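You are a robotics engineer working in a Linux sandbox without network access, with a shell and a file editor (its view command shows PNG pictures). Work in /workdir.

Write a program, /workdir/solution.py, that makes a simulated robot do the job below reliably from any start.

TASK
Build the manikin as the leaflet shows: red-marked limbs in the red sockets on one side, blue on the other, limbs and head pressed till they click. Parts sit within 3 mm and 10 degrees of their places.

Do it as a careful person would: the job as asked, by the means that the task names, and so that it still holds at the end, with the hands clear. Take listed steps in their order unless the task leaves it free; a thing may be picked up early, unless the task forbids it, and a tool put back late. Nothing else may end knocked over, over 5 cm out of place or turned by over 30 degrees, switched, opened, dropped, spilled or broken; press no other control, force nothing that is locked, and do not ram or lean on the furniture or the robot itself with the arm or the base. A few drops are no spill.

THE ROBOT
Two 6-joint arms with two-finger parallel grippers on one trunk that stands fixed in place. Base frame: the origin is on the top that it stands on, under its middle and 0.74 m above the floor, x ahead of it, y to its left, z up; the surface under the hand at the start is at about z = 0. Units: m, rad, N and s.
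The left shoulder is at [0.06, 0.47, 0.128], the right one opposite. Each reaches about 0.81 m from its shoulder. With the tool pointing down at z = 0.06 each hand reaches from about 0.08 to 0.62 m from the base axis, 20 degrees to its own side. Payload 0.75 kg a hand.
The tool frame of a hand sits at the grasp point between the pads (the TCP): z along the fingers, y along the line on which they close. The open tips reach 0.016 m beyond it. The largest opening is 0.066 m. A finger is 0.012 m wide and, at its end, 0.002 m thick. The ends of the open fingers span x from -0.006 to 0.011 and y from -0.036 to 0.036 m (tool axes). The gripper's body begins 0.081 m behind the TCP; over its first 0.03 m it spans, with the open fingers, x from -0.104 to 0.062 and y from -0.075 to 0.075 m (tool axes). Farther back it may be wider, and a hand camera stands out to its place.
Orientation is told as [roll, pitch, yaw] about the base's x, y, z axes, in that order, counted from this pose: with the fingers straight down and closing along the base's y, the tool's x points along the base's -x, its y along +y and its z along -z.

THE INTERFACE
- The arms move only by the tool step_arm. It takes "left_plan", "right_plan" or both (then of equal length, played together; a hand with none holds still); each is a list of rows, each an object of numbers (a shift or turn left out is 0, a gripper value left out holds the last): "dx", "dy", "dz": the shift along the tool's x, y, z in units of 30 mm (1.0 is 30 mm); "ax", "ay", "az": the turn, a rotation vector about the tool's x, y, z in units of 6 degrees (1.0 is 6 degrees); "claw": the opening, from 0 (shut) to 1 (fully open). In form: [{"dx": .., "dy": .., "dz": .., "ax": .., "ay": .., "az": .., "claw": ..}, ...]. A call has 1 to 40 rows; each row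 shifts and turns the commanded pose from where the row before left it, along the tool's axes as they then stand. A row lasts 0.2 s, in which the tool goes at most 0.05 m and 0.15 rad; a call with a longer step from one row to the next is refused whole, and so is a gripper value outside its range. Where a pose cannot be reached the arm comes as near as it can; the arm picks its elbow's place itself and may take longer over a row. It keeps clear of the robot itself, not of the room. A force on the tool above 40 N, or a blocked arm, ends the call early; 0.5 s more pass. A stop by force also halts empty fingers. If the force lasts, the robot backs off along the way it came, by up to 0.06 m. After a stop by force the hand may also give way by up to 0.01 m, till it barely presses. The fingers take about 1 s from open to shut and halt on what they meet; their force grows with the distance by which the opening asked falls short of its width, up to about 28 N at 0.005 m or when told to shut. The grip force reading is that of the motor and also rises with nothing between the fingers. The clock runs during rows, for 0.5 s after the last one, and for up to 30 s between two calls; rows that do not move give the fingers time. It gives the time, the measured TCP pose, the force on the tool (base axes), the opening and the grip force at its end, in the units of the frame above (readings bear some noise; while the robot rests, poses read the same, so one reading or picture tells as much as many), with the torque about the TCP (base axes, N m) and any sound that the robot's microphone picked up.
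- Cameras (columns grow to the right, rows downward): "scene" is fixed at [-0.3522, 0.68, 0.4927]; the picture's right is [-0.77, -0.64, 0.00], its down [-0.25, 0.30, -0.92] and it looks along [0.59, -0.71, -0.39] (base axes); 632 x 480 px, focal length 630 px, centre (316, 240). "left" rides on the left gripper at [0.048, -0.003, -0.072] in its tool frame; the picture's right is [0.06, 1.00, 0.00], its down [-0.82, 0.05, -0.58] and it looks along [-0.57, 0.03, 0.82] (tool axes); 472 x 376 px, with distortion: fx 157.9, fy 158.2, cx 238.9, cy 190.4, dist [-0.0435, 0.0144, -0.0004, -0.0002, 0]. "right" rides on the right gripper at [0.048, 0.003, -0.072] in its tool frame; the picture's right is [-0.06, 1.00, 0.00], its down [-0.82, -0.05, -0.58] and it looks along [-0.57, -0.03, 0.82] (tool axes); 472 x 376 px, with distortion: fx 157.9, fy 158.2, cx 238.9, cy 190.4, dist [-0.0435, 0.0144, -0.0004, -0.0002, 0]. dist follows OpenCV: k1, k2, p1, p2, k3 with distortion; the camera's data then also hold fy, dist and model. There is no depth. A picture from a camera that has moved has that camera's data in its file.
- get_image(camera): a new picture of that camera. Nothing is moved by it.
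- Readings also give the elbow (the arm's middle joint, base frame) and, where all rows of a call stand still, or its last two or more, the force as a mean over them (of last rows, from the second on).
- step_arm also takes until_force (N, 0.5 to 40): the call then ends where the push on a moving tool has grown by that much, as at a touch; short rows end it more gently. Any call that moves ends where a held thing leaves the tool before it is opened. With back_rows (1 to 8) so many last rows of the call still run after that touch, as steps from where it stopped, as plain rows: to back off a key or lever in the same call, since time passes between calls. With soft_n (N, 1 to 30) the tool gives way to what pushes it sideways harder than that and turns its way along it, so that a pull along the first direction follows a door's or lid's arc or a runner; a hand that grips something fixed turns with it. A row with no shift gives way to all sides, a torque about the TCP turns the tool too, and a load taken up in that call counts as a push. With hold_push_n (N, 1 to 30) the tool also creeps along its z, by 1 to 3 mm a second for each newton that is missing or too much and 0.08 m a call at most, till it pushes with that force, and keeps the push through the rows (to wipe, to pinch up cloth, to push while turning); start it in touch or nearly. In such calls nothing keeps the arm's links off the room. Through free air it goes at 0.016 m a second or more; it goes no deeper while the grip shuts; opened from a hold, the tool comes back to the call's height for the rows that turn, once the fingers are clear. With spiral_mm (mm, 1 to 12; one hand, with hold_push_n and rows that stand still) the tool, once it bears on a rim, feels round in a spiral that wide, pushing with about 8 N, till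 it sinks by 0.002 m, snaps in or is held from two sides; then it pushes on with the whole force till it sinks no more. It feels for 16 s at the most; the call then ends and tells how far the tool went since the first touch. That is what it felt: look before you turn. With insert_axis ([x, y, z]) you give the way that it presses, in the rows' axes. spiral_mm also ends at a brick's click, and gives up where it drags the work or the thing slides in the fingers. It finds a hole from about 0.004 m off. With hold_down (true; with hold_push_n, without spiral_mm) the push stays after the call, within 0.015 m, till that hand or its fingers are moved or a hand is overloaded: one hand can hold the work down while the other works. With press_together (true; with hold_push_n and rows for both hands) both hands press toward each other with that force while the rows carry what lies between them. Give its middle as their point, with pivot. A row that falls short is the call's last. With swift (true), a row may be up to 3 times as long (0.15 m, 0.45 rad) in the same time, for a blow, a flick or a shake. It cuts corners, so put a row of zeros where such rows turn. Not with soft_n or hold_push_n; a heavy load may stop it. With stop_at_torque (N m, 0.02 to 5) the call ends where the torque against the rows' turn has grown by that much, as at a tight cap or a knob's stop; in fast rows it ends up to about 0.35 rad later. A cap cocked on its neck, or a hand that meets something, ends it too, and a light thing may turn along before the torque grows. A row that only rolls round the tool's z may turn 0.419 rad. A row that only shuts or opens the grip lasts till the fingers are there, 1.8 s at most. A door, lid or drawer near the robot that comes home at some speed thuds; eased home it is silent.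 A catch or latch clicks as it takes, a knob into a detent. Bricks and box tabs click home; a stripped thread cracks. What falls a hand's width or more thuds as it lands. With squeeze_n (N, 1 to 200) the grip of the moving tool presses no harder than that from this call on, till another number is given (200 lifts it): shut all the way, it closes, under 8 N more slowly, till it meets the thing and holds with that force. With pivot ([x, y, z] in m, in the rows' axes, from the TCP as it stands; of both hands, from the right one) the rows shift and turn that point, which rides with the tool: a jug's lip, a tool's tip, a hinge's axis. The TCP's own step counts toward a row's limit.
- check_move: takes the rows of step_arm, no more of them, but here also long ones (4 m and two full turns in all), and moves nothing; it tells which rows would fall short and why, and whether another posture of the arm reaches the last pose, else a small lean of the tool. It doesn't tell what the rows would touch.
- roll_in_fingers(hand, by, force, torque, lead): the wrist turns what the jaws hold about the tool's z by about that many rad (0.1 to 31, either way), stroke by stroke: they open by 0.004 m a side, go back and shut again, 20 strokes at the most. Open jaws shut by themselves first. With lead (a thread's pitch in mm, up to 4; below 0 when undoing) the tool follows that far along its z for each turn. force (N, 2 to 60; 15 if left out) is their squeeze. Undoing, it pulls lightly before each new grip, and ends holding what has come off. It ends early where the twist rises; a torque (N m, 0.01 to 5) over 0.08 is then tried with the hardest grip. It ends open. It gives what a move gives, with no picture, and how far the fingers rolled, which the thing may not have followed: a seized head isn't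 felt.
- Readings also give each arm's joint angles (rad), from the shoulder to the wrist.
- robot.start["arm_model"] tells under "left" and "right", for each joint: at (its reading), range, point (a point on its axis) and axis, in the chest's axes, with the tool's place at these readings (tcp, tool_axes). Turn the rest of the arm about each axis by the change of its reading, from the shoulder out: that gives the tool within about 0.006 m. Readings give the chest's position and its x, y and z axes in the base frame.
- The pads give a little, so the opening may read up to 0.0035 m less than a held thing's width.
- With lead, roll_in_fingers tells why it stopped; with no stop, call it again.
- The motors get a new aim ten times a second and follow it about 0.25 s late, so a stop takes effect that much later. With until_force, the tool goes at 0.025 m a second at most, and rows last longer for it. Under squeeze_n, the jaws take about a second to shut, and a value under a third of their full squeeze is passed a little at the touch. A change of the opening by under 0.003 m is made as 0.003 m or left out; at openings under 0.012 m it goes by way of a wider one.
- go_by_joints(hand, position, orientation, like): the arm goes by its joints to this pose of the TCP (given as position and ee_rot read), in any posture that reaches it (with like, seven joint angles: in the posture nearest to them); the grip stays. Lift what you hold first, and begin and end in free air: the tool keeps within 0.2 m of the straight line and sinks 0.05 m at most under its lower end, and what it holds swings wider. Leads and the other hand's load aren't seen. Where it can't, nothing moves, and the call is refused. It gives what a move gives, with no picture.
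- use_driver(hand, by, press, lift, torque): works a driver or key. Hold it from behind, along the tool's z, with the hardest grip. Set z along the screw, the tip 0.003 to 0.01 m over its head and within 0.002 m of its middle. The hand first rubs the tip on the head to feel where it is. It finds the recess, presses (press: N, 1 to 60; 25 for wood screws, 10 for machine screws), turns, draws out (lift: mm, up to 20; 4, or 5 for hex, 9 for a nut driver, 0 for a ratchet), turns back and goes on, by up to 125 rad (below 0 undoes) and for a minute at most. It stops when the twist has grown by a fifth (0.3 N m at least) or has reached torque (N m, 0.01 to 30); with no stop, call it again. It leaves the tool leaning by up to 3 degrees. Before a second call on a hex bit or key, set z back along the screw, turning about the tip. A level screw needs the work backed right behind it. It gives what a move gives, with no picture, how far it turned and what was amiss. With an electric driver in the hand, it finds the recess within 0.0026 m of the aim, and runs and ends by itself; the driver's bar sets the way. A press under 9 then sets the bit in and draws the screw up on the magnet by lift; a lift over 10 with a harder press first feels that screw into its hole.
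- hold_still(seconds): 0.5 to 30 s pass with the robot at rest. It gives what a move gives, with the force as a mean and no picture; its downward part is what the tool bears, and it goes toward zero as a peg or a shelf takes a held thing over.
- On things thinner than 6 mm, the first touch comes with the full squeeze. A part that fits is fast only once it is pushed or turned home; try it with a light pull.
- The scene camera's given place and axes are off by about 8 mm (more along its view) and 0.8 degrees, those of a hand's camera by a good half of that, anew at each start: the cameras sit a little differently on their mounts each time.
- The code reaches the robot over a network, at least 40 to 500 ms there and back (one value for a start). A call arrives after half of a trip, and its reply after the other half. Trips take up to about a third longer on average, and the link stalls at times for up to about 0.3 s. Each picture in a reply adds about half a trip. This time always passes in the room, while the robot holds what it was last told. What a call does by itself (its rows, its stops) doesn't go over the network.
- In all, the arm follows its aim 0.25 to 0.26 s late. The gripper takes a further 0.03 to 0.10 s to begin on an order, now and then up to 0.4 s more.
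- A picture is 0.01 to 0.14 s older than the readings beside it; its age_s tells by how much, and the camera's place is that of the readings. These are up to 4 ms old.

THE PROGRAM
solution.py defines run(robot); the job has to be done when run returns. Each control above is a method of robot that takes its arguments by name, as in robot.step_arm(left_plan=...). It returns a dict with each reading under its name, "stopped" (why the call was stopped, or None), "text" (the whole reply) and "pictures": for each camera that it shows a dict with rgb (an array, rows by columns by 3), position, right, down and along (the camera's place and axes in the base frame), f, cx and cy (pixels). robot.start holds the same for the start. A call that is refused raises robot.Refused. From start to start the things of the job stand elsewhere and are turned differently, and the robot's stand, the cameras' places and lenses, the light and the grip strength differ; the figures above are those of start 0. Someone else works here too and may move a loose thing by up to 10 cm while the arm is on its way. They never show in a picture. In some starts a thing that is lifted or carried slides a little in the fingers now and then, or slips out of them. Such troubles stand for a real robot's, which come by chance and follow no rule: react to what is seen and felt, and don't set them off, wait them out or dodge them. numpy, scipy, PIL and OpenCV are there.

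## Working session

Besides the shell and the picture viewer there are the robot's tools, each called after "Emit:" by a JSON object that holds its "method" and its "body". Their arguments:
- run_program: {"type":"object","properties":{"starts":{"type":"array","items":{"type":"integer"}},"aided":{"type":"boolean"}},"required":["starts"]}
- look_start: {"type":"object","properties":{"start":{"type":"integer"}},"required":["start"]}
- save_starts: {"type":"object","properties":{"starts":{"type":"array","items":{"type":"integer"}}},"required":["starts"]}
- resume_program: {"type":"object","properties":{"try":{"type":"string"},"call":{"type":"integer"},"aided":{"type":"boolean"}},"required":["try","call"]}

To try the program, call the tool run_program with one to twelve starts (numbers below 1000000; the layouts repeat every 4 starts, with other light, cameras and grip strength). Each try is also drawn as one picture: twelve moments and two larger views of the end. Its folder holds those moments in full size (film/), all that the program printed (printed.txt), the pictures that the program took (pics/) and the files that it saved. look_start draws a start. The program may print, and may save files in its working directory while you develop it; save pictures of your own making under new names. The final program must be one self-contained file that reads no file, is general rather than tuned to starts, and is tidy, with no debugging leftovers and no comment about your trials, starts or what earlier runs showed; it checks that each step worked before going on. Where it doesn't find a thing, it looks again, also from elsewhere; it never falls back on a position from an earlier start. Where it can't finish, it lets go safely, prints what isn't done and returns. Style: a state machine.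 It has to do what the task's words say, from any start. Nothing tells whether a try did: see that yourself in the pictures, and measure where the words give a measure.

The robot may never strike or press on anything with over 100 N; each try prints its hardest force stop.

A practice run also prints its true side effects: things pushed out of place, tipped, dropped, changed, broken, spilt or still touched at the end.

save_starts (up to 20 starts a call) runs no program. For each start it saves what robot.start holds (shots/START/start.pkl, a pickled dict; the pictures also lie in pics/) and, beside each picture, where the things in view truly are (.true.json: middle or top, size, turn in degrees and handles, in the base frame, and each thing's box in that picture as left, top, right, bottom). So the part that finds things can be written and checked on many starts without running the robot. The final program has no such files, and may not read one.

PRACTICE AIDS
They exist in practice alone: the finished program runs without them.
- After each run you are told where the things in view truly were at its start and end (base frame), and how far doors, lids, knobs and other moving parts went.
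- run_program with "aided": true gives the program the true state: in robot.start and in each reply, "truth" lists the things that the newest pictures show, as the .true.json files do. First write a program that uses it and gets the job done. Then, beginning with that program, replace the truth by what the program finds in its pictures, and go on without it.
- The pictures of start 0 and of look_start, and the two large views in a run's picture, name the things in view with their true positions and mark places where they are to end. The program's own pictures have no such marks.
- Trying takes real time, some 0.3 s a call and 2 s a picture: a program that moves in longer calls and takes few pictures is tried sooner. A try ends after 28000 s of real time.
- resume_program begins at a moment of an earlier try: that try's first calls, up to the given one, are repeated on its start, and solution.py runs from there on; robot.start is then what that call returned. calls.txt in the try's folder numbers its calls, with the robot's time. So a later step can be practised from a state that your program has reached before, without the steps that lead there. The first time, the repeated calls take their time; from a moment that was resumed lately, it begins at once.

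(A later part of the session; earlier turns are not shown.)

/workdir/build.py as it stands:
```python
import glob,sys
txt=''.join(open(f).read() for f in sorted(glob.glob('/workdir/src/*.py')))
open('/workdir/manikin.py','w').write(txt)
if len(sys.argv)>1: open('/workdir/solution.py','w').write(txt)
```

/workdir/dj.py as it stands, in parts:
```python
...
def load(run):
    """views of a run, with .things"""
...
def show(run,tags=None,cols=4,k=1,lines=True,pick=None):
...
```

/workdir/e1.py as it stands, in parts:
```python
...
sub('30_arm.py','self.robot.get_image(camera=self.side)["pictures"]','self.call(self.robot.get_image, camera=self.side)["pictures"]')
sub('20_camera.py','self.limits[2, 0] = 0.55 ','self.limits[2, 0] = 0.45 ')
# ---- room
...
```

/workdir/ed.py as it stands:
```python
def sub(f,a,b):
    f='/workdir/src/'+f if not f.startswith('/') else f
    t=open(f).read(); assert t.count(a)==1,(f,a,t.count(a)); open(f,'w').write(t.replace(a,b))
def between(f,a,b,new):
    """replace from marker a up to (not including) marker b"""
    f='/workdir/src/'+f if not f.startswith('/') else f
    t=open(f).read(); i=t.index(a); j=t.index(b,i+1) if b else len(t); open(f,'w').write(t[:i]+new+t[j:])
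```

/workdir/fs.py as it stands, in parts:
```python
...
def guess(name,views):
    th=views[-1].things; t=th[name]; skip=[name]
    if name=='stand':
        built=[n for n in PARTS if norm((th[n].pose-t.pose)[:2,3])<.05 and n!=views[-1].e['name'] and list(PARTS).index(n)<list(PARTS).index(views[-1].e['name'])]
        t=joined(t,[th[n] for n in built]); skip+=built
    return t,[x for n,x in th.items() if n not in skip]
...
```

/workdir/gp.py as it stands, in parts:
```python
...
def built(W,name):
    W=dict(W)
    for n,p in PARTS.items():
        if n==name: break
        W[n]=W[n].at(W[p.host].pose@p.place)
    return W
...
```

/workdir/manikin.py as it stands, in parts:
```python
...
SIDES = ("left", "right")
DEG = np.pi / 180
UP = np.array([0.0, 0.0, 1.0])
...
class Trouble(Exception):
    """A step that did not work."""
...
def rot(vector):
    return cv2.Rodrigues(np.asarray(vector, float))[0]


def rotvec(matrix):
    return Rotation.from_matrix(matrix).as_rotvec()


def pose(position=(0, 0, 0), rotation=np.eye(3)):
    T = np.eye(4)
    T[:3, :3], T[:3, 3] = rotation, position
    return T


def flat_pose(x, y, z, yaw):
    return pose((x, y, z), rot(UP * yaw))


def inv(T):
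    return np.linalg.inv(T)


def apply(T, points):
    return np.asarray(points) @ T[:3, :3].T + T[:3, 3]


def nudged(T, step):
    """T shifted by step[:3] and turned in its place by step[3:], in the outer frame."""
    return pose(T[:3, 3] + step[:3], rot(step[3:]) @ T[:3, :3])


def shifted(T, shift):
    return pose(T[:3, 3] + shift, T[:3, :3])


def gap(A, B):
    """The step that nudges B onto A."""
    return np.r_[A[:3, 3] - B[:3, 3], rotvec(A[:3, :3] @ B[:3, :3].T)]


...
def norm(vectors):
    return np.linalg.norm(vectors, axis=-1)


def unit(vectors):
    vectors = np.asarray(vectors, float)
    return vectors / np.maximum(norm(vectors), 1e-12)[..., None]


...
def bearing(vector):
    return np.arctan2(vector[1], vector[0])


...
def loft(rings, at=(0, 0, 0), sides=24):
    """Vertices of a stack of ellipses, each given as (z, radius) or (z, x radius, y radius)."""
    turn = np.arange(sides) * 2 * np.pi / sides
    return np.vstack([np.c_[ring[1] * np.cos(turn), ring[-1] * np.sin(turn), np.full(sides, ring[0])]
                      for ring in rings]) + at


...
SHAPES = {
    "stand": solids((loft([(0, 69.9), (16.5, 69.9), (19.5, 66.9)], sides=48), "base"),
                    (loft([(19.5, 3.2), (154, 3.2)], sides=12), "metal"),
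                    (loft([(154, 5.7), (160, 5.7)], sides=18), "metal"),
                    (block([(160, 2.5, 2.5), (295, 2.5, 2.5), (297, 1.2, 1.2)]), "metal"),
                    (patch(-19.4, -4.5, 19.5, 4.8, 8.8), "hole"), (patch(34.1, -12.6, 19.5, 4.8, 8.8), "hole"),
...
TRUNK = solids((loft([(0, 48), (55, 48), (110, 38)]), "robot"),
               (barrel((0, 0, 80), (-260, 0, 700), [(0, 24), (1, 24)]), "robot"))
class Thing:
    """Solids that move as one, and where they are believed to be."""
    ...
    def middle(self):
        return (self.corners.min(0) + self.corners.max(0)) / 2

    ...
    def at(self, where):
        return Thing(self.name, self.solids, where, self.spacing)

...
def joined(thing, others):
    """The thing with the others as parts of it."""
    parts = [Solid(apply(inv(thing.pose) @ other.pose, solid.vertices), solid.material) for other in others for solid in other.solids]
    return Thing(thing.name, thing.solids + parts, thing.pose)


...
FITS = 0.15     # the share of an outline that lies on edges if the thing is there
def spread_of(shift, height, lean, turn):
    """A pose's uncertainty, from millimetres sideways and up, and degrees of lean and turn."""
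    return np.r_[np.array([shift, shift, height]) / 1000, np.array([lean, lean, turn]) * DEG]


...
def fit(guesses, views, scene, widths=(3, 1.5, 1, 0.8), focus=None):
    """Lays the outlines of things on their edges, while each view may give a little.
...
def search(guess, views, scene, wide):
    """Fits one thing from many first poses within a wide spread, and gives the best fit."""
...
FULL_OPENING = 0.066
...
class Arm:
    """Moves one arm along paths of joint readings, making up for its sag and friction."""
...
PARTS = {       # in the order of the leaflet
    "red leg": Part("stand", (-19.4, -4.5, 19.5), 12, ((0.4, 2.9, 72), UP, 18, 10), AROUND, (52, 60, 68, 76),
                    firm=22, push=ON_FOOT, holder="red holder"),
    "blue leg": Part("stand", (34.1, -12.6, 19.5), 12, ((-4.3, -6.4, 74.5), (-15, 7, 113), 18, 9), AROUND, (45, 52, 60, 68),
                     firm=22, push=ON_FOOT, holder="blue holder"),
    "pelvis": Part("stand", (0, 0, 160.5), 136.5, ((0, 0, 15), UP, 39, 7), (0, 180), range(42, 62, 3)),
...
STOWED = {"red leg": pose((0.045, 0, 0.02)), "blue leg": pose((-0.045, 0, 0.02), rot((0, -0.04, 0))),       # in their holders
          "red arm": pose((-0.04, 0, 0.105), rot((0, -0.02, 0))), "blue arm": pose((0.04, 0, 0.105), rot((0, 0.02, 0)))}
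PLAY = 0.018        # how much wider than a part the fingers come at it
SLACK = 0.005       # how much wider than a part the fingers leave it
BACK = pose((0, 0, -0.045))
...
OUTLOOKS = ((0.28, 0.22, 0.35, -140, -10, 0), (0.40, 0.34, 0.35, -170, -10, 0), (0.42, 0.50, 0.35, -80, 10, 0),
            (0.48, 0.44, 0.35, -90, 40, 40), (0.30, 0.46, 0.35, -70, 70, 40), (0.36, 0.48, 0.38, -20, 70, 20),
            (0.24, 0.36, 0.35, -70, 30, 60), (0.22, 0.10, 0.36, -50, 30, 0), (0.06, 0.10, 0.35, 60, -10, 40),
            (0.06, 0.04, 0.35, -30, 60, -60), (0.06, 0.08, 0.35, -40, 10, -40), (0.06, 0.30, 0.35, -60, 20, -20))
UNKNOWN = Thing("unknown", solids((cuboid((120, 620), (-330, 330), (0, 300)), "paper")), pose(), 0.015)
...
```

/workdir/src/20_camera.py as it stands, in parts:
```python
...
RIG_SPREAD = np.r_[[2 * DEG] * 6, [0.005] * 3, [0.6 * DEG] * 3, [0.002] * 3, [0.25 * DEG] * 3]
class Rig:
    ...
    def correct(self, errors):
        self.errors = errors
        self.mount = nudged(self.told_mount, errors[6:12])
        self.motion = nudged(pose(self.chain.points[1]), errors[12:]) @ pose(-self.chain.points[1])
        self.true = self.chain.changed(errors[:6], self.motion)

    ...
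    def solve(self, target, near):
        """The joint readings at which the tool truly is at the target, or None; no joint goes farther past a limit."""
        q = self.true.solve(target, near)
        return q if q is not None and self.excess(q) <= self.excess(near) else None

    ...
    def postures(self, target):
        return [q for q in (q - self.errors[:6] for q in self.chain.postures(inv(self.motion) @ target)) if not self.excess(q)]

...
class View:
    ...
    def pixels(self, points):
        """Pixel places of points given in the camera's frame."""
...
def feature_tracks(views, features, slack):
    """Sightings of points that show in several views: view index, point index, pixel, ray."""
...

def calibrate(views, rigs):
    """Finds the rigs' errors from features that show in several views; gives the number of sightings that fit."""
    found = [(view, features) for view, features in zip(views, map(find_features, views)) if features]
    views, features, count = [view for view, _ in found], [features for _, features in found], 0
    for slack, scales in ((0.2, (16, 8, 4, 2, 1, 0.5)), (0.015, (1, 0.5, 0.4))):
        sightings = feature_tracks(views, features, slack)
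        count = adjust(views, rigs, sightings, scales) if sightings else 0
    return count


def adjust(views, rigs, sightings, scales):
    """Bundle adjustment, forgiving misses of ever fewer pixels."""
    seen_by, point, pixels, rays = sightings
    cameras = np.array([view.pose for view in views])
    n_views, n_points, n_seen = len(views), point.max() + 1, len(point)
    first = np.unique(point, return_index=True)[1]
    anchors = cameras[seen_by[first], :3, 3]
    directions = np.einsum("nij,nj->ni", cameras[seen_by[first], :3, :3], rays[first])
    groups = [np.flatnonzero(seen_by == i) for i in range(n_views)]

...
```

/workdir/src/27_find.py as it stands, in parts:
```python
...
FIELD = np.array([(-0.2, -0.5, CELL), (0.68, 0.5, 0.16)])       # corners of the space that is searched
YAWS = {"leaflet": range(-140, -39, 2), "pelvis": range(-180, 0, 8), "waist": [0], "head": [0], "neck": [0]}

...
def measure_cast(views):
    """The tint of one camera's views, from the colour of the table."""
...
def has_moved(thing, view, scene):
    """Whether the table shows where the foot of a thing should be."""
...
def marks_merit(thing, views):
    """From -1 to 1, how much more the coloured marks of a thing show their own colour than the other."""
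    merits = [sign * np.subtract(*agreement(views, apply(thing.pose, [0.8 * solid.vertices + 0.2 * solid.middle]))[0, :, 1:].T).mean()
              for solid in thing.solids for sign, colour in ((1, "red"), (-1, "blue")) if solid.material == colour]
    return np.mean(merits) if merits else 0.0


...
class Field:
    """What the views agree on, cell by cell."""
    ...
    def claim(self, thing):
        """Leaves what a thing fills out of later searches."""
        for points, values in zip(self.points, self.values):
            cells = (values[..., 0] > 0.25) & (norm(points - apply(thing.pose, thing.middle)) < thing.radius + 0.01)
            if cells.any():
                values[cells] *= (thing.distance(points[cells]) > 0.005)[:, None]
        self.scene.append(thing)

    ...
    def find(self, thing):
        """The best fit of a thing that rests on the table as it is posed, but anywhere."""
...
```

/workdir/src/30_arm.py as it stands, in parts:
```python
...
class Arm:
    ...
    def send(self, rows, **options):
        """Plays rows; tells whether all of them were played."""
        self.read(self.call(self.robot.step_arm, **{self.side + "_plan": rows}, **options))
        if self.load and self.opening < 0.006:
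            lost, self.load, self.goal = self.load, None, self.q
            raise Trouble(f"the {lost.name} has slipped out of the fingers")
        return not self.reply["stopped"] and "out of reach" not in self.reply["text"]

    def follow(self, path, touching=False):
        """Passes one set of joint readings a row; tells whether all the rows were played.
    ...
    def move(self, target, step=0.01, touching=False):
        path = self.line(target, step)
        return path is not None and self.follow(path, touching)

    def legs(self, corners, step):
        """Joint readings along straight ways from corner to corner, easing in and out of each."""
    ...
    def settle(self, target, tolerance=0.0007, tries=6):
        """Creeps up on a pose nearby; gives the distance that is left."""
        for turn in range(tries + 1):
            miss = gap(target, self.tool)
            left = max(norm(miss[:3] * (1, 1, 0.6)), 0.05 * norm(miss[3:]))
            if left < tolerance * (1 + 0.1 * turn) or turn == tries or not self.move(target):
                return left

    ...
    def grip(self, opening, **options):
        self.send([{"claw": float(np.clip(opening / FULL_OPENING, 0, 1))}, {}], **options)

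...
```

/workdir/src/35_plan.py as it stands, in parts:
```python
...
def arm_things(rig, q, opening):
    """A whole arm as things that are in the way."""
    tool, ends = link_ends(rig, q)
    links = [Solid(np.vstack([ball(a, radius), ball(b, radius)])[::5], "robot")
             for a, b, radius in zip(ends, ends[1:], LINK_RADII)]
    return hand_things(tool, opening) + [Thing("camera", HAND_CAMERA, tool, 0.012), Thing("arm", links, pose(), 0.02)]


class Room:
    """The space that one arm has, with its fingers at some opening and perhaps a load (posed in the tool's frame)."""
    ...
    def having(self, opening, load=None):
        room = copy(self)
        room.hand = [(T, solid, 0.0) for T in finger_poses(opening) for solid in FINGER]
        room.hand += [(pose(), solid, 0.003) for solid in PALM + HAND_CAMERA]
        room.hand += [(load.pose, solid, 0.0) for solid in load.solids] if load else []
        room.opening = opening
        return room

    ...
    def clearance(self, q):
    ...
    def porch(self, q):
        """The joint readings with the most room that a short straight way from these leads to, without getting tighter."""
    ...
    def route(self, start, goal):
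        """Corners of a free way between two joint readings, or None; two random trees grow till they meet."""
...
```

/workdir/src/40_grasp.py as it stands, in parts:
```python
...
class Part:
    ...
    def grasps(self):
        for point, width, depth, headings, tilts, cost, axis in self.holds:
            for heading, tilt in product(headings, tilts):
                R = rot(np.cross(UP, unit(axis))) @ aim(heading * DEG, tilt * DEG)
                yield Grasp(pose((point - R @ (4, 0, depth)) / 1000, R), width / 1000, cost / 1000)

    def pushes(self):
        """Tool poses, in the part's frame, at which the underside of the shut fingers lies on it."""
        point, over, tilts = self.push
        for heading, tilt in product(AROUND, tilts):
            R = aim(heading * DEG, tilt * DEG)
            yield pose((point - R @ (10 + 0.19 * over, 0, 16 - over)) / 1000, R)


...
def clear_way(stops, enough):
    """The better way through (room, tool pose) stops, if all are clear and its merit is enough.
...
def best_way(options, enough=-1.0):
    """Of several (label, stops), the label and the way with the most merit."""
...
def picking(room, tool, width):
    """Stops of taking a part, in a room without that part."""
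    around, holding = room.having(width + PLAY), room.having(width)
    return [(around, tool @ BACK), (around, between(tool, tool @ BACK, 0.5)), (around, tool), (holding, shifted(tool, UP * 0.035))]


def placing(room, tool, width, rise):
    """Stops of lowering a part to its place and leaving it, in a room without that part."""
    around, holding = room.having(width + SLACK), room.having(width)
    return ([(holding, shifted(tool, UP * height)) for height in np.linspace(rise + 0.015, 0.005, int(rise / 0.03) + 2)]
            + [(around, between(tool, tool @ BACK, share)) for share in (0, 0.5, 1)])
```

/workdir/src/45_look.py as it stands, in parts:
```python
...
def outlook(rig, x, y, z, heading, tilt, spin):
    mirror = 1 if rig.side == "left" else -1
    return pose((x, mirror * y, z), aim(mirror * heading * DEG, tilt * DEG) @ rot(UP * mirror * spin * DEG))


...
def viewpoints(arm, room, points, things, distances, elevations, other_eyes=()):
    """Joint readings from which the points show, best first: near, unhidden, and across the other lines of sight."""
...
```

```bash
cd /workdir && cat > src/50_shop.py <<'E'


# ---------------------------------------------------------------- what is known, and the moves that rely on it

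SEARCH_ORDER = ("leaflet", "stand", "red holder", "blue holder", "chest", "pelvis", "waist", "head", "neck",
                "red leg", "blue leg", "red arm", "blue arm")


class Shop:
    """The two arms and the things around them."""

    def __init__(self, robot):
        self.sounds = []
        self.arms = [Arm(robot, side, self.sounds) for side in SIDES]
        self.things = {name: Thing(name, shape, pose(-UP), 0.012 if name == "leaflet" else 0.004) for name, shape in SHAPES.items()}
        self.things["trunk"] = Thing("trunk", TRUNK, pose(), 0.012)
        self.built, self.stowed = [], list(STOWED)
        for name, where in STOWED.items():
            self.things[name].pose = self.things[PARTS[name].holder].pose @ where

    def other(self, arm):
        return self.arms[1 - self.arms.index(arm)]

    def hands(self):
        return {arm.load.name: arm for arm in self.arms if arm.load}

    def standing(self):
        """The names of what stands on the table by itself."""
        return [name for name in SEARCH_ORDER if name not in [*self.built, *self.stowed, *self.hands()]]

    def scene(self, *left_out):
        loads = {name: arm.load.at(arm.tool @ arm.load.pose) for name, arm in self.hands().items()}
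        return [thing for name, thing in {**self.things, **loads}.items() if name not in left_out]

    def obstacles(self, arm):
        other = self.other(arm)
        return self.scene(arm.load and arm.load.name) + arm_things(other.rig, other.q, other.opening)

    def room(self, arm, more=()):
        return Room(arm.rig, [*self.obstacles(arm), *more]).having(arm.opening, arm.load)

    def borne(self, name):
        """The names of the parts that stand on a thing."""
        return self.built if name == "stand" else [limb for limb in self.stowed if PARTS[limb].holder == name]

    def laden(self, name, left_out=()):
        """A thing together with what it bears."""
        return joined(self.things[name], [self.things[part] for part in self.borne(name) if part not in left_out])

    def put(self, name, where):
        """Notes a thing's pose; what it bears goes with it."""
        change = where @ inv(self.things[name].pose)
        for part in self.borne(name):
            self.things[part].pose = change @ self.things[part].pose
        self.things[name].pose = where

    def place_of(self, name):
        return self.things[PARTS[name].host].pose @ PARTS[name].place

    def look(self, arm):
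        view, other = arm.look(), self.other(arm)
        view.other_arm = arm_things(other.rig, other.q, other.opening)
        return view

    def locate(self, views):
        """Finds anew all that stands on the table; gives the names of what doesn't show."""
        field, missing = Field(views), []
        for name in self.standing():
            self.put(name, pose())
            found = field.find(self.laden(name))
            self.put(name, found.pose if found.score > FOUND else pose(-UP))
            if found.score > FOUND:
                field.claim(self.laden(name))
            else:
                missing.append(name)
        return missing

    def refit(self, views, spreads, wide=None, focus=None):
        """Corrects the poses of the named things, which may be in a hand; gives the names of those that don't fit.

        The first of them is searched for within the wide spread, if there is one.
        """
        guesses, hands = [], self.hands()
        for name, spread in spreads.items():
            if name in hands:
                arm = hands[name]
                guesses.append((arm.load.at(arm.tool @ arm.load.pose), spread, inv(arm.load.pose)[:3, 3]))
            else:
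                guesses.append((self.laden(name, spreads), spread, np.zeros(3)))
        scene = self.scene(*spreads, *(part for name in spreads for part in self.borne(name)))
        if wide is not None:
            found = search(guesses[0], views, scene + [guess[0] for guess in guesses[1:]], wide)
            guesses[0] = (guesses[0][0].at(found.pose), *guesses[0][1:])
        fits = dict(zip(spreads, fit(guesses, views, scene, focus=focus)))
        for name in sorted((name for name in fits if fits[name].score > FITS), key=lambda name: name in PARTS):
            if name in hands:
                hands[name].load.pose = inv(hands[name].tool) @ fits[name].pose
            else:
                self.put(name, fits[name].pose)
        return [name for name in fits if fits[name].score <= FITS]

    def watch(self):
        """Looks whether all things still stand where they stood."""
        views = [self.look(arm) for arm in self.arms]
        for name in self.standing():
            if name != "leaflet" and any(has_moved(self.things[name], view, self.scene(name)) for view in views):
                raise Trouble(f"the {name} has been moved")

    def travel(self, arm, q, watchful=False):
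        """Takes the arm to these joint readings on a free way; tells whether it got there."""
        goal = arm.rig.tool(q)
        for _ in range(3):
            room = self.room(arm)
            corners = room.route(room.porch(arm.q), room.porch(q))
            if corners is None:
                return False
            path = arm.legs([arm.q, corners[0]], 0.012) + arm.legs(corners, 0.035) + arm.legs([corners[-1], q], 0.012)
            near = next((i for i, step in enumerate(path) if norm((arm.rig.tool(step) - goal)[:3, 3]) < 0.15), 0)
            for piece, last in ((path[:near], False), (path[near:], True)) if watchful and near else [(path, True)]:
                if watchful:
                    self.watch()
                if not arm.follow(piece, touching=not last):
                    break
            if arm.reply["stopped"]:
                raise Trouble(f"the {arm.side} arm has met something")
            if norm(gap(goal, arm.tool) * (1, 1, 1, 0.2, 0.2, 0.2)) < 0.02 and np.abs(arm.q - q).max() < 0.2:
                return True
        return False

    def rise(self, arm):
        """Lifts the hand straight out of the things, leaning it towards its shoulder as far as the reach demands."""
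        tool = arm.tool
        axis = np.cross(unit((tool[:3, 3] - arm.chain.points[1]) * (1, 1, 0)), UP)
        for lean in np.arange(0, 61, 10) * DEG if tool[2, 3] < 0.335 else []:
            path = arm.line(nudged(tool, np.r_[0, 0, 0.345 - tool[2, 3], axis * lean]), 0.02)
            if path is not None:
                arm.follow(path)
                break

    def park(self, arm):
        q = arm.rig.postures(outlook(arm.rig, *ASIDE))[0]
        if np.abs(arm.q - q).max() > 0.15 and not self.travel(arm, q):
            raise Trouble(f"the {arm.side} arm finds no way aside")

    def bring(self, arm, q):
        """Travels watchfully, with the other arm out of the way."""
        self.park(self.other(arm))
        if not self.travel(arm, q, watchful=True):
            raise Trouble(f"the {arm.side} arm finds no free way")

    def open(self, arm, opening):
        """Sets the empty fingers, where there is room for that."""
        if abs(arm.opening - opening) > 0.003:
            room = self.room(arm)
            if min(room.having(width).clearance(arm.q) for width in np.linspace(arm.opening, opening, 5)) < 0.004:
                self.travel(arm, room.porch(arm.q))
                if room.having(opening).clearance(arm.q) < 0.004:
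                    self.park(arm)
            arm.grip(opening)

    def tour(self, arm, jitter):
        """Views from all the outlooks."""
        views = []
        self.open(arm, FULL_OPENING)
        for place in OUTLOOKS + jitter * np.array([0.03, 0.03, 0, 15, 8, 15]):
            if any(self.travel(arm, q) for q in arm.rig.postures(outlook(arm.rig, *place))[:1]):
                arm.send([{}])
                views.append(self.look(arm))
        self.park(arm)
        return views

    def spy(self, arm, target, elevations, eyes=(), keep_clear=()):
        """Up to two close views of a point, from directions that cross."""
        self.open(arm, FULL_OPENING)
        points, views = target + loft([(0, 0.005)], sides=6), []
        for _ in range(2):
            options = viewpoints(arm, self.room(arm, keep_clear), points, self.obstacles(arm), (0.115, 0.15, 0.2), elevations,
                                 [view.pose[:3, 3] for view in views] or eyes)
            if any(self.travel(arm, q) for q in islice(options, 4)):
                arm.send([{}])
                views.append(self.look(arm))
        return views
E
cat > src/70_job.py <<'E'


# ---------------------------------------------------------------- the job, as a state machine

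SETBACKS = 10       # how many troubles are borne before giving up
PECKS = 24          # how often a part is tried at its place before all is looked at anew
PUSHES = 4
ON_TABLE = spread_of(2, 0.7, 0.01, 1)
IN_HAND, SWUNG = spread_of(2, 2, 3, 3), spread_of(2, 2, 8, 8)


class Job(Shop):
    """Each state does one step, checks it, and gives the next state."""

    def __init__(self, robot):
        super().__init__(robot)
        self.random = np.random.default_rng(0)
        self.calibrated, self.setbacks = False, 0
        self.checked, self.faults = [], []      # the parts that are done with, and what is amiss with them
        self.tried = []                         # hands with the tool's axes, as they were used on the present part
        self.name = self.arm = self.grasp = self.way = self.turn = None
        self.pecks = self.pushes = self.heard = 0

    @property
    def part(self):
        return PARTS[self.name]

    def run(self):
        state = self.begin
        while state:
            try:
                state = state()
            except Trouble as trouble:
                state = self.recover(trouble)
        for line in self.faults + [f"the {name} is not in its place" for name in PARTS if name not in self.built]:
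            print("Not done:", line)

    def recover(self, trouble):
        print(f"Trouble: {trouble}")
        self.setbacks += 1
        return self.survey if self.setbacks <= SETBACKS else self.finish if self.setbacks <= SETBACKS + 2 else None

    def begin(self):
        for arm in self.arms:
            self.rise(arm)
        self.things["unknown"] = UNKNOWN
        return self.survey

    def survey(self):
        """Looks at the table from all round, and finds what stands on it."""
        for arm in self.arms:
            self.park(arm)
        self.things["unknown"] = UNKNOWN
        jitter = self.random.uniform(-1, 1, (len(OUTLOOKS), 6)) * (self.setbacks > 0)
        views = [view for arm in self.arms if not arm.load for view in self.tour(arm, jitter)]
        if not self.calibrated:
            self.calibrated = calibrate(views, [arm.rig for arm in self.arms])
            if not self.calibrated:
                raise Trouble("the pictures have too little in common to calibrate the arms")
        missing = self.locate(views)
        if missing:
            raise Trouble(f"not found: {', '.join(missing)}")
        del self.things["unknown"]
        return self.carry if self.hands() else self.check if self.built != self.checked else self.choose

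    def uses(self, arm, tool):
        """How often the hand has been tried on the part in about this way."""
        return sum(side == arm.side and norm(rotvec(R.T @ tool[:3, :3])) < 15 * DEG for side, R in self.tried)

    def way_to_place(self, room, grasp, enough=-1.0):
        tools = [(turn, self.place_of(self.name) @ turn @ grasp.tool) for turn in self.part.turns]
        return best_way([(turn, placing(room, tool, grasp.width, self.part.rise)) for turn, tool in tools], enough)

    def choose(self):
        """Finds the hand and the grasp with which the next part can be both taken and placed."""
        if len(self.built) == len(PARTS):
            return self.finish
        self.name, best = list(PARTS)[len(self.built)], 0.0
        where = self.things[self.name].pose
        rooms = [(arm, Room(arm.rig, self.scene(self.name))) for arm in self.arms]
        for grasp, (arm, room) in product(self.part.grasps(), rooms):
            options = [(turn, picking(room, where @ turn @ grasp.tool, grasp.width)) for turn in self.part.turns]
            turn, way = best_way(options, best + grasp.cost)
            if way.postures is not None:
                cost = grasp.cost + 0.003 * self.uses(arm, where @ turn @ grasp.tool)
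                merit = min(way.merit, self.way_to_place(room, grasp, best + cost)[1].merit) - cost
                if merit > best:
                    best, self.arm, self.grasp, self.way = merit, arm, grasp._replace(tool=turn @ grasp.tool), way
        if not best:
            raise Trouble(f"no grasp for the {self.name}")
        return self.reach

    def reach(self):
        """Brings the open fingers round the part, looking at it on the way."""
        arm, thing, views = self.arm, self.things[self.name], []
        self.tried.append((arm.side, (thing.pose @ self.grasp.tool)[:3, :3]))
        self.open(arm, self.grasp.width + PLAY)
        self.bring(arm, self.way.postures[0])
        spread = spread_of(2, 1, 2 if self.name in self.stowed else 0.7, 2)
        for stop, wide in ((BACK, spread_of(5, 1, 0.7, 5)), (pose(), None)):
            arm.move(thing.pose @ self.grasp.tool @ stop, 0.012)
            views.append(self.look(arm))
            if self.refit(views, {self.name: spread}, wide) or marks_merit(thing, views) < -0.1:
                arm.move(thing.pose @ self.grasp.tool @ BACK, 0.012)
                raise Trouble(f"the {self.name} does not stand as it seemed to")
        arm.settle(thing.pose @ self.grasp.tool, 0.001, 4)
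        return self.take

    def take(self):
        """Grips and lifts the part; a limb is drawn from its holder with a light grip, so that its peg doesn't jam."""
        arm, thing, tool = self.arm, self.things[self.name], self.arm.tool
        holder = self.part.holder if self.name in self.stowed else None
        arm.grip(0, squeeze_n=4 if holder else 200)
        if abs(arm.opening + 0.002 - self.grasp.width) < 0.005:
            arm.load, stowed = thing.at(inv(tool) @ thing.pose), self.stowed
            self.stowed = [name for name in stowed if name != self.name]
            arm.move(shifted(arm.tool, UP * 0.022), 0.003)
            arm.grip(0, squeeze_n=200)
            arm.move(shifted(arm.tool, UP * 0.013), 0.005)
            view, lift = self.look(arm), arm.tool @ inv(tool)
            if self.rising(thing, lift, view) > -0.05 and not (holder and self.rising(self.laden(holder), lift, view) > 0.05):
                self.refit([view], {self.name: IN_HAND}, SWUNG)
                if holder:
                    self.refit([view], {holder: ON_TABLE}, spread_of(6, 0.7, 0.01, 5))
                return self.carry
            arm.move(tool, 0.003)
            arm.load, self.stowed = None, stowed
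        arm.grip(self.grasp.width + PLAY)
        arm.move(tool @ BACK)
        raise Trouble(f"the {self.name} has not come away in the fingers")

    def rising(self, thing, lift, view):
        """How much better a thing fits the view if it has risen with the hand than if it has stayed."""
        scene = self.scene(thing.name, *self.borne(thing.name))
        stayed, risen = (search((thing.at(T @ thing.pose), IN_HAND, thing.middle), [view], scene, SWUNG).score for T in (pose(), lift))
        return max(risen, FITS) - max(stayed, FITS)

    def carry(self):
        arm = self.arm
        grasp = self.grasp._replace(tool=inv(arm.load.pose))
        self.turn, self.way = self.way_to_place(Room(arm.rig, self.scene(self.name)), grasp)
        if self.way.postures is None:
            raise Trouble(f"no way to the place of the {self.name}")
        self.bring(arm, self.way.postures[0])
        self.pecks = self.pushes = 0
        return self.align

    def over(self, height):
        """The tool's pose that holds the part so far above its place."""
        return shifted(self.place_of(self.name) @ self.turn @ inv(self.arm.load.pose), UP * height)

    def offset(self):
        """How far the held part is from its place."""
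        return (self.arm.tool @ self.arm.load.pose - self.place_of(self.name))[:3, 3]

    def mouth(self):
        """Where the part first meets its host: a socket's mouth, or the tip of the rod."""
        return self.place_of(self.name)[:3, 3] + UP * (0 if self.part.holder else self.part.rise)

    def fit_joint(self, views, scale, wide=None):
        """Measures the held part and its host; tells whether both show."""
        spreads = {self.name: IN_HAND, "stand": ON_TABLE}
        spreads.setdefault(self.part.host, spread_of(1.5, 1, 1, 3))
        unfit = self.refit(views, {name: scale * spread for name, spread in spreads.items()}, wide, self.mouth())
        return self.name not in unfit and len(unfit) < len(spreads) - 1

    def align(self):
        """Holds the part over its place, while the other hand's camera looks from two sides."""
        arm, part = self.arm, self.part
        arm.move(self.over(part.rise + 0.008))
        view = self.look(arm)
        target, elevations = (self.mouth() + UP * 0.002, (25, 40, 55)) if part.holder else (self.mouth() - UP * 0.004, (8, 20, 32))
        later = [thing for q in self.way.postures[1:] for thing in arm_things(arm.rig, q, self.grasp.width + SLACK)]
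        if not self.fit_joint([view] + self.spy(self.other(arm), target, elevations, [view.pose[:3, 3]], later), 1, SWUNG):
            raise Trouble(f"the {self.name} or its place does not show")
        stops = placing(Room(arm.rig, self.scene(self.name)), self.over(0), self.grasp.width, part.rise)
        if clear_way(stops, -1.0).postures is None:
            raise Trouble(f"the {self.name} is held too far askew")
        return self.insert

    def insert(self):
        """One try at lowering the part onto the rod or into the socket; later tries aim farther from the middle."""
        arm, part = self.arm, self.part
        self.pecks += 1
        if self.pecks > PECKS:
            raise Trouble(f"the {self.name} does not go in")
        arm.settle(self.over(part.rise + 0.006), 0.0015, 2)
        for _ in range(2):
            arm.settle(self.over(part.rise + 0.003), 0.0008, 4)
            if not self.fit_joint([self.look(each) for each in self.arms], 0.3):
                break
            if norm(self.offset()[:2]) < 0.0008:
                break
        aside = rot(UP * 2.4 * self.pecks) @ (0.0006 * np.sqrt(self.pecks - 1), 0, 0)
        arm.settle(shifted(self.over(part.rise + 0.002), aside), 0.0007, 6)
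        self.heard, height = len(self.sounds), part.rise + 0.002
        while height > 0 and self.offset()[2] - height < part.give and arm.force[2] < 22:
            height = max(0.0, height - (0.004 if height > part.rise - 0.014 else 0.02))
            arm.move(shifted(self.over(height), aside * (height > part.rise - 0.008)), 0.004, touching=True)
        return self.press if self.has_entered() else self.withdraw

    def has_clicked(self):
        return any("snap" in sound or "click" in sound for sound in self.sounds[self.heard:])

    def has_entered(self):
        if self.part.clicks and not self.has_clicked():       # it may have slid or swung in the fingers instead
            self.fit_joint([self.look(arm) for arm in self.arms], 0.7, spread_of(1, 4, 6, 1))
        depth = self.part.rise - self.offset()[2]
        return self.has_clicked() or (depth > 0.0035 and norm(self.offset()[:2]) < 0.003 + 0.1 * depth)

    def withdraw(self):
        arm = self.arm
        arm.move(shifted(arm.tool, UP * (self.part.rise + 0.007 - self.offset()[2])), 0.005, touching=True)
        return self.insert if self.pecks % 3 else self.align

    def press(self):
        """Presses the held part down, the harder the less it gives."""
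        arm, part, force = self.arm, self.part, 4
        seated, point = shifted(arm.tool, -UP * self.offset()[2]), self.place_of(self.name)[:3, 3]
        while force <= part.firm and not self.has_clicked() and self.offset()[2] > (-0.003 if part.clicks else 0.001):
            height = self.offset()[2]
            q = arm.rig.solve(shifted(seated, UP * max(0.0, height - 0.008)), arm.q)
            if q is None or not arm.lean(q, point, force):
                break
            force += 3 * (self.offset()[2] > height - 0.002)
        return self.release if self.has_entered() else self.withdraw

    def release(self):
        arm = self.arm
        arm.lean(arm.q, arm.tool[:3, 3], 0)
        arm.load, self.things[self.name].pose = None, self.place_of(self.name) @ self.turn
        self.built.append(self.name)
        arm.grip(self.grasp.width + SLACK)
        arm.move(arm.tool @ BACK)
        return self.check

    def check(self):
        """Makes sure that the part sits in its place and, if it should, has clicked."""
        part, thing = self.part, self.things[self.name]
        spreads = {self.name: spread_of(1, 3, 1, 3), "stand": ON_TABLE}
        views = [self.look(arm) for arm in self.arms]
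        if self.name in self.refit(views, spreads) and not self.has_clicked():
            self.park(self.arm)
            views += self.spy(self.other(self.arm), apply(thing.pose, part.push[0]) / 1000 + UP * 0.005, (8, 20, 32))
            if self.name in self.refit(views, spreads) and part.clicks:
                self.built.remove(self.name)
                raise Trouble(f"the {self.name} has not stayed in its place")
        place = self.place_of(self.name)
        if not (self.has_clicked() if part.clicks else (thing.pose - place)[2, 3] < 0.0025):
            if self.pushes < PUSHES:
                return self.push
            self.faults.append(f"the {self.name} is not pressed home")
        thing.pose = flat_pose(*place[:3, 3], bearing(thing.pose[:3, 0]))
        self.checked.append(self.name)
        self.tried = []
        return self.choose

    def push(self):
        """Presses the part home with the tips of the shut fingers."""
        thing, options = self.things[self.name], []
        self.pushes += 1
        for arm in self.arms:
            room = Room(arm.rig, self.scene()).having(0)
            options += [((arm, tool), [(room, shifted(thing.pose @ tool, UP * height)) for height in (0.03, 0.012)])
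                        for tool in self.part.pushes() if not self.uses(arm, thing.pose @ tool)]
        label, way = best_way(options, 0.0)
        if way.postures is None:
            return self.check
        arm, tool = label
        self.tried.append((arm.side, (thing.pose @ tool)[:3, :3]))
        self.open(arm, 0)
        self.bring(arm, way.postures[0])
        self.refit([self.look(arm)], {self.name: spread_of(1, 2, 1, 1), "stand": ON_TABLE})
        arm.settle(shifted(thing.pose @ tool, UP * 0.006), 0.0012, 3)
        home = shifted(thing.pose @ tool, UP * (self.place_of(self.name) - thing.pose)[2, 3])
        arm.move(home, 0.003, touching=True)
        q, point = arm.rig.solve(home, arm.q), apply(thing.pose, np.array(self.part.push[0]) / 1000)
        for force in range(6, 40 if self.part.clicks else 15, 4):
            if q is None or self.has_clicked() or (arm.tool - home)[2, 3] < -0.008 or not arm.lean(q, point, force):
                break
        arm.lean(arm.q, point, 0)
        arm.move(shifted(home, UP * 0.03))
        self.arm = arm
        return self.check

    def finish(self):
        """Takes the hands clear, and lays aside what one of them may still hold."""
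        for arm in self.arms:
            self.park(arm)
            if arm.load:
                tool, arm.load = arm.tool, arm.load.at(arm.tool @ arm.load.pose)


def run(robot):
    Job(robot).run()
E
cat > e3.py <<'E'
from ed import *
sub('27_find.py','''YAWS = {''','''FOUND = 0.2     # how well a thing has to fit to count as found
YAWS = {''')
between('20_camera.py','def calibrate(','def adjust(','''def calibrate(views, rigs):
    """Finds the rigs' errors from features that show in several views; tells whether enough of them agree."""
    found = [(view, features) for view, features in zip(views, map(find_features, views)) if features]
    views, features, count = [view for view, _ in found], [features for _, features in found], 0
    for slack, scales in ((0.2, (16, 8, 4, 2, 1, 0.5)), (0.015, (1, 0.5, 0.4))):
        sightings = feature_tracks(views, features, slack)
        count = adjust(views, rigs, sightings, scales) if sightings else 0
    for rig in rigs:
        if count > 400:
            rig.cast = measure_cast([view for view in views if view.rig is rig])
        else:
            rig.correct(np.zeros_like(RIG_SPREAD))
    return count > 400


''')
sub('20_camera.py','"""Bundle adjustment, forgiving misses of ever fewer pixels."""','"""Bundle adjustment, forgiving misses of ever fewer pixels; gives the number of sightings that fit."""')
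sub('70_job.py','apply(thing.pose, part.push[0]) / 1000 + UP','apply(thing.pose, np.array(part.push[0]) / 1000) + UP')
E
python e3.py; python build.py
```

```text
(no output)
```

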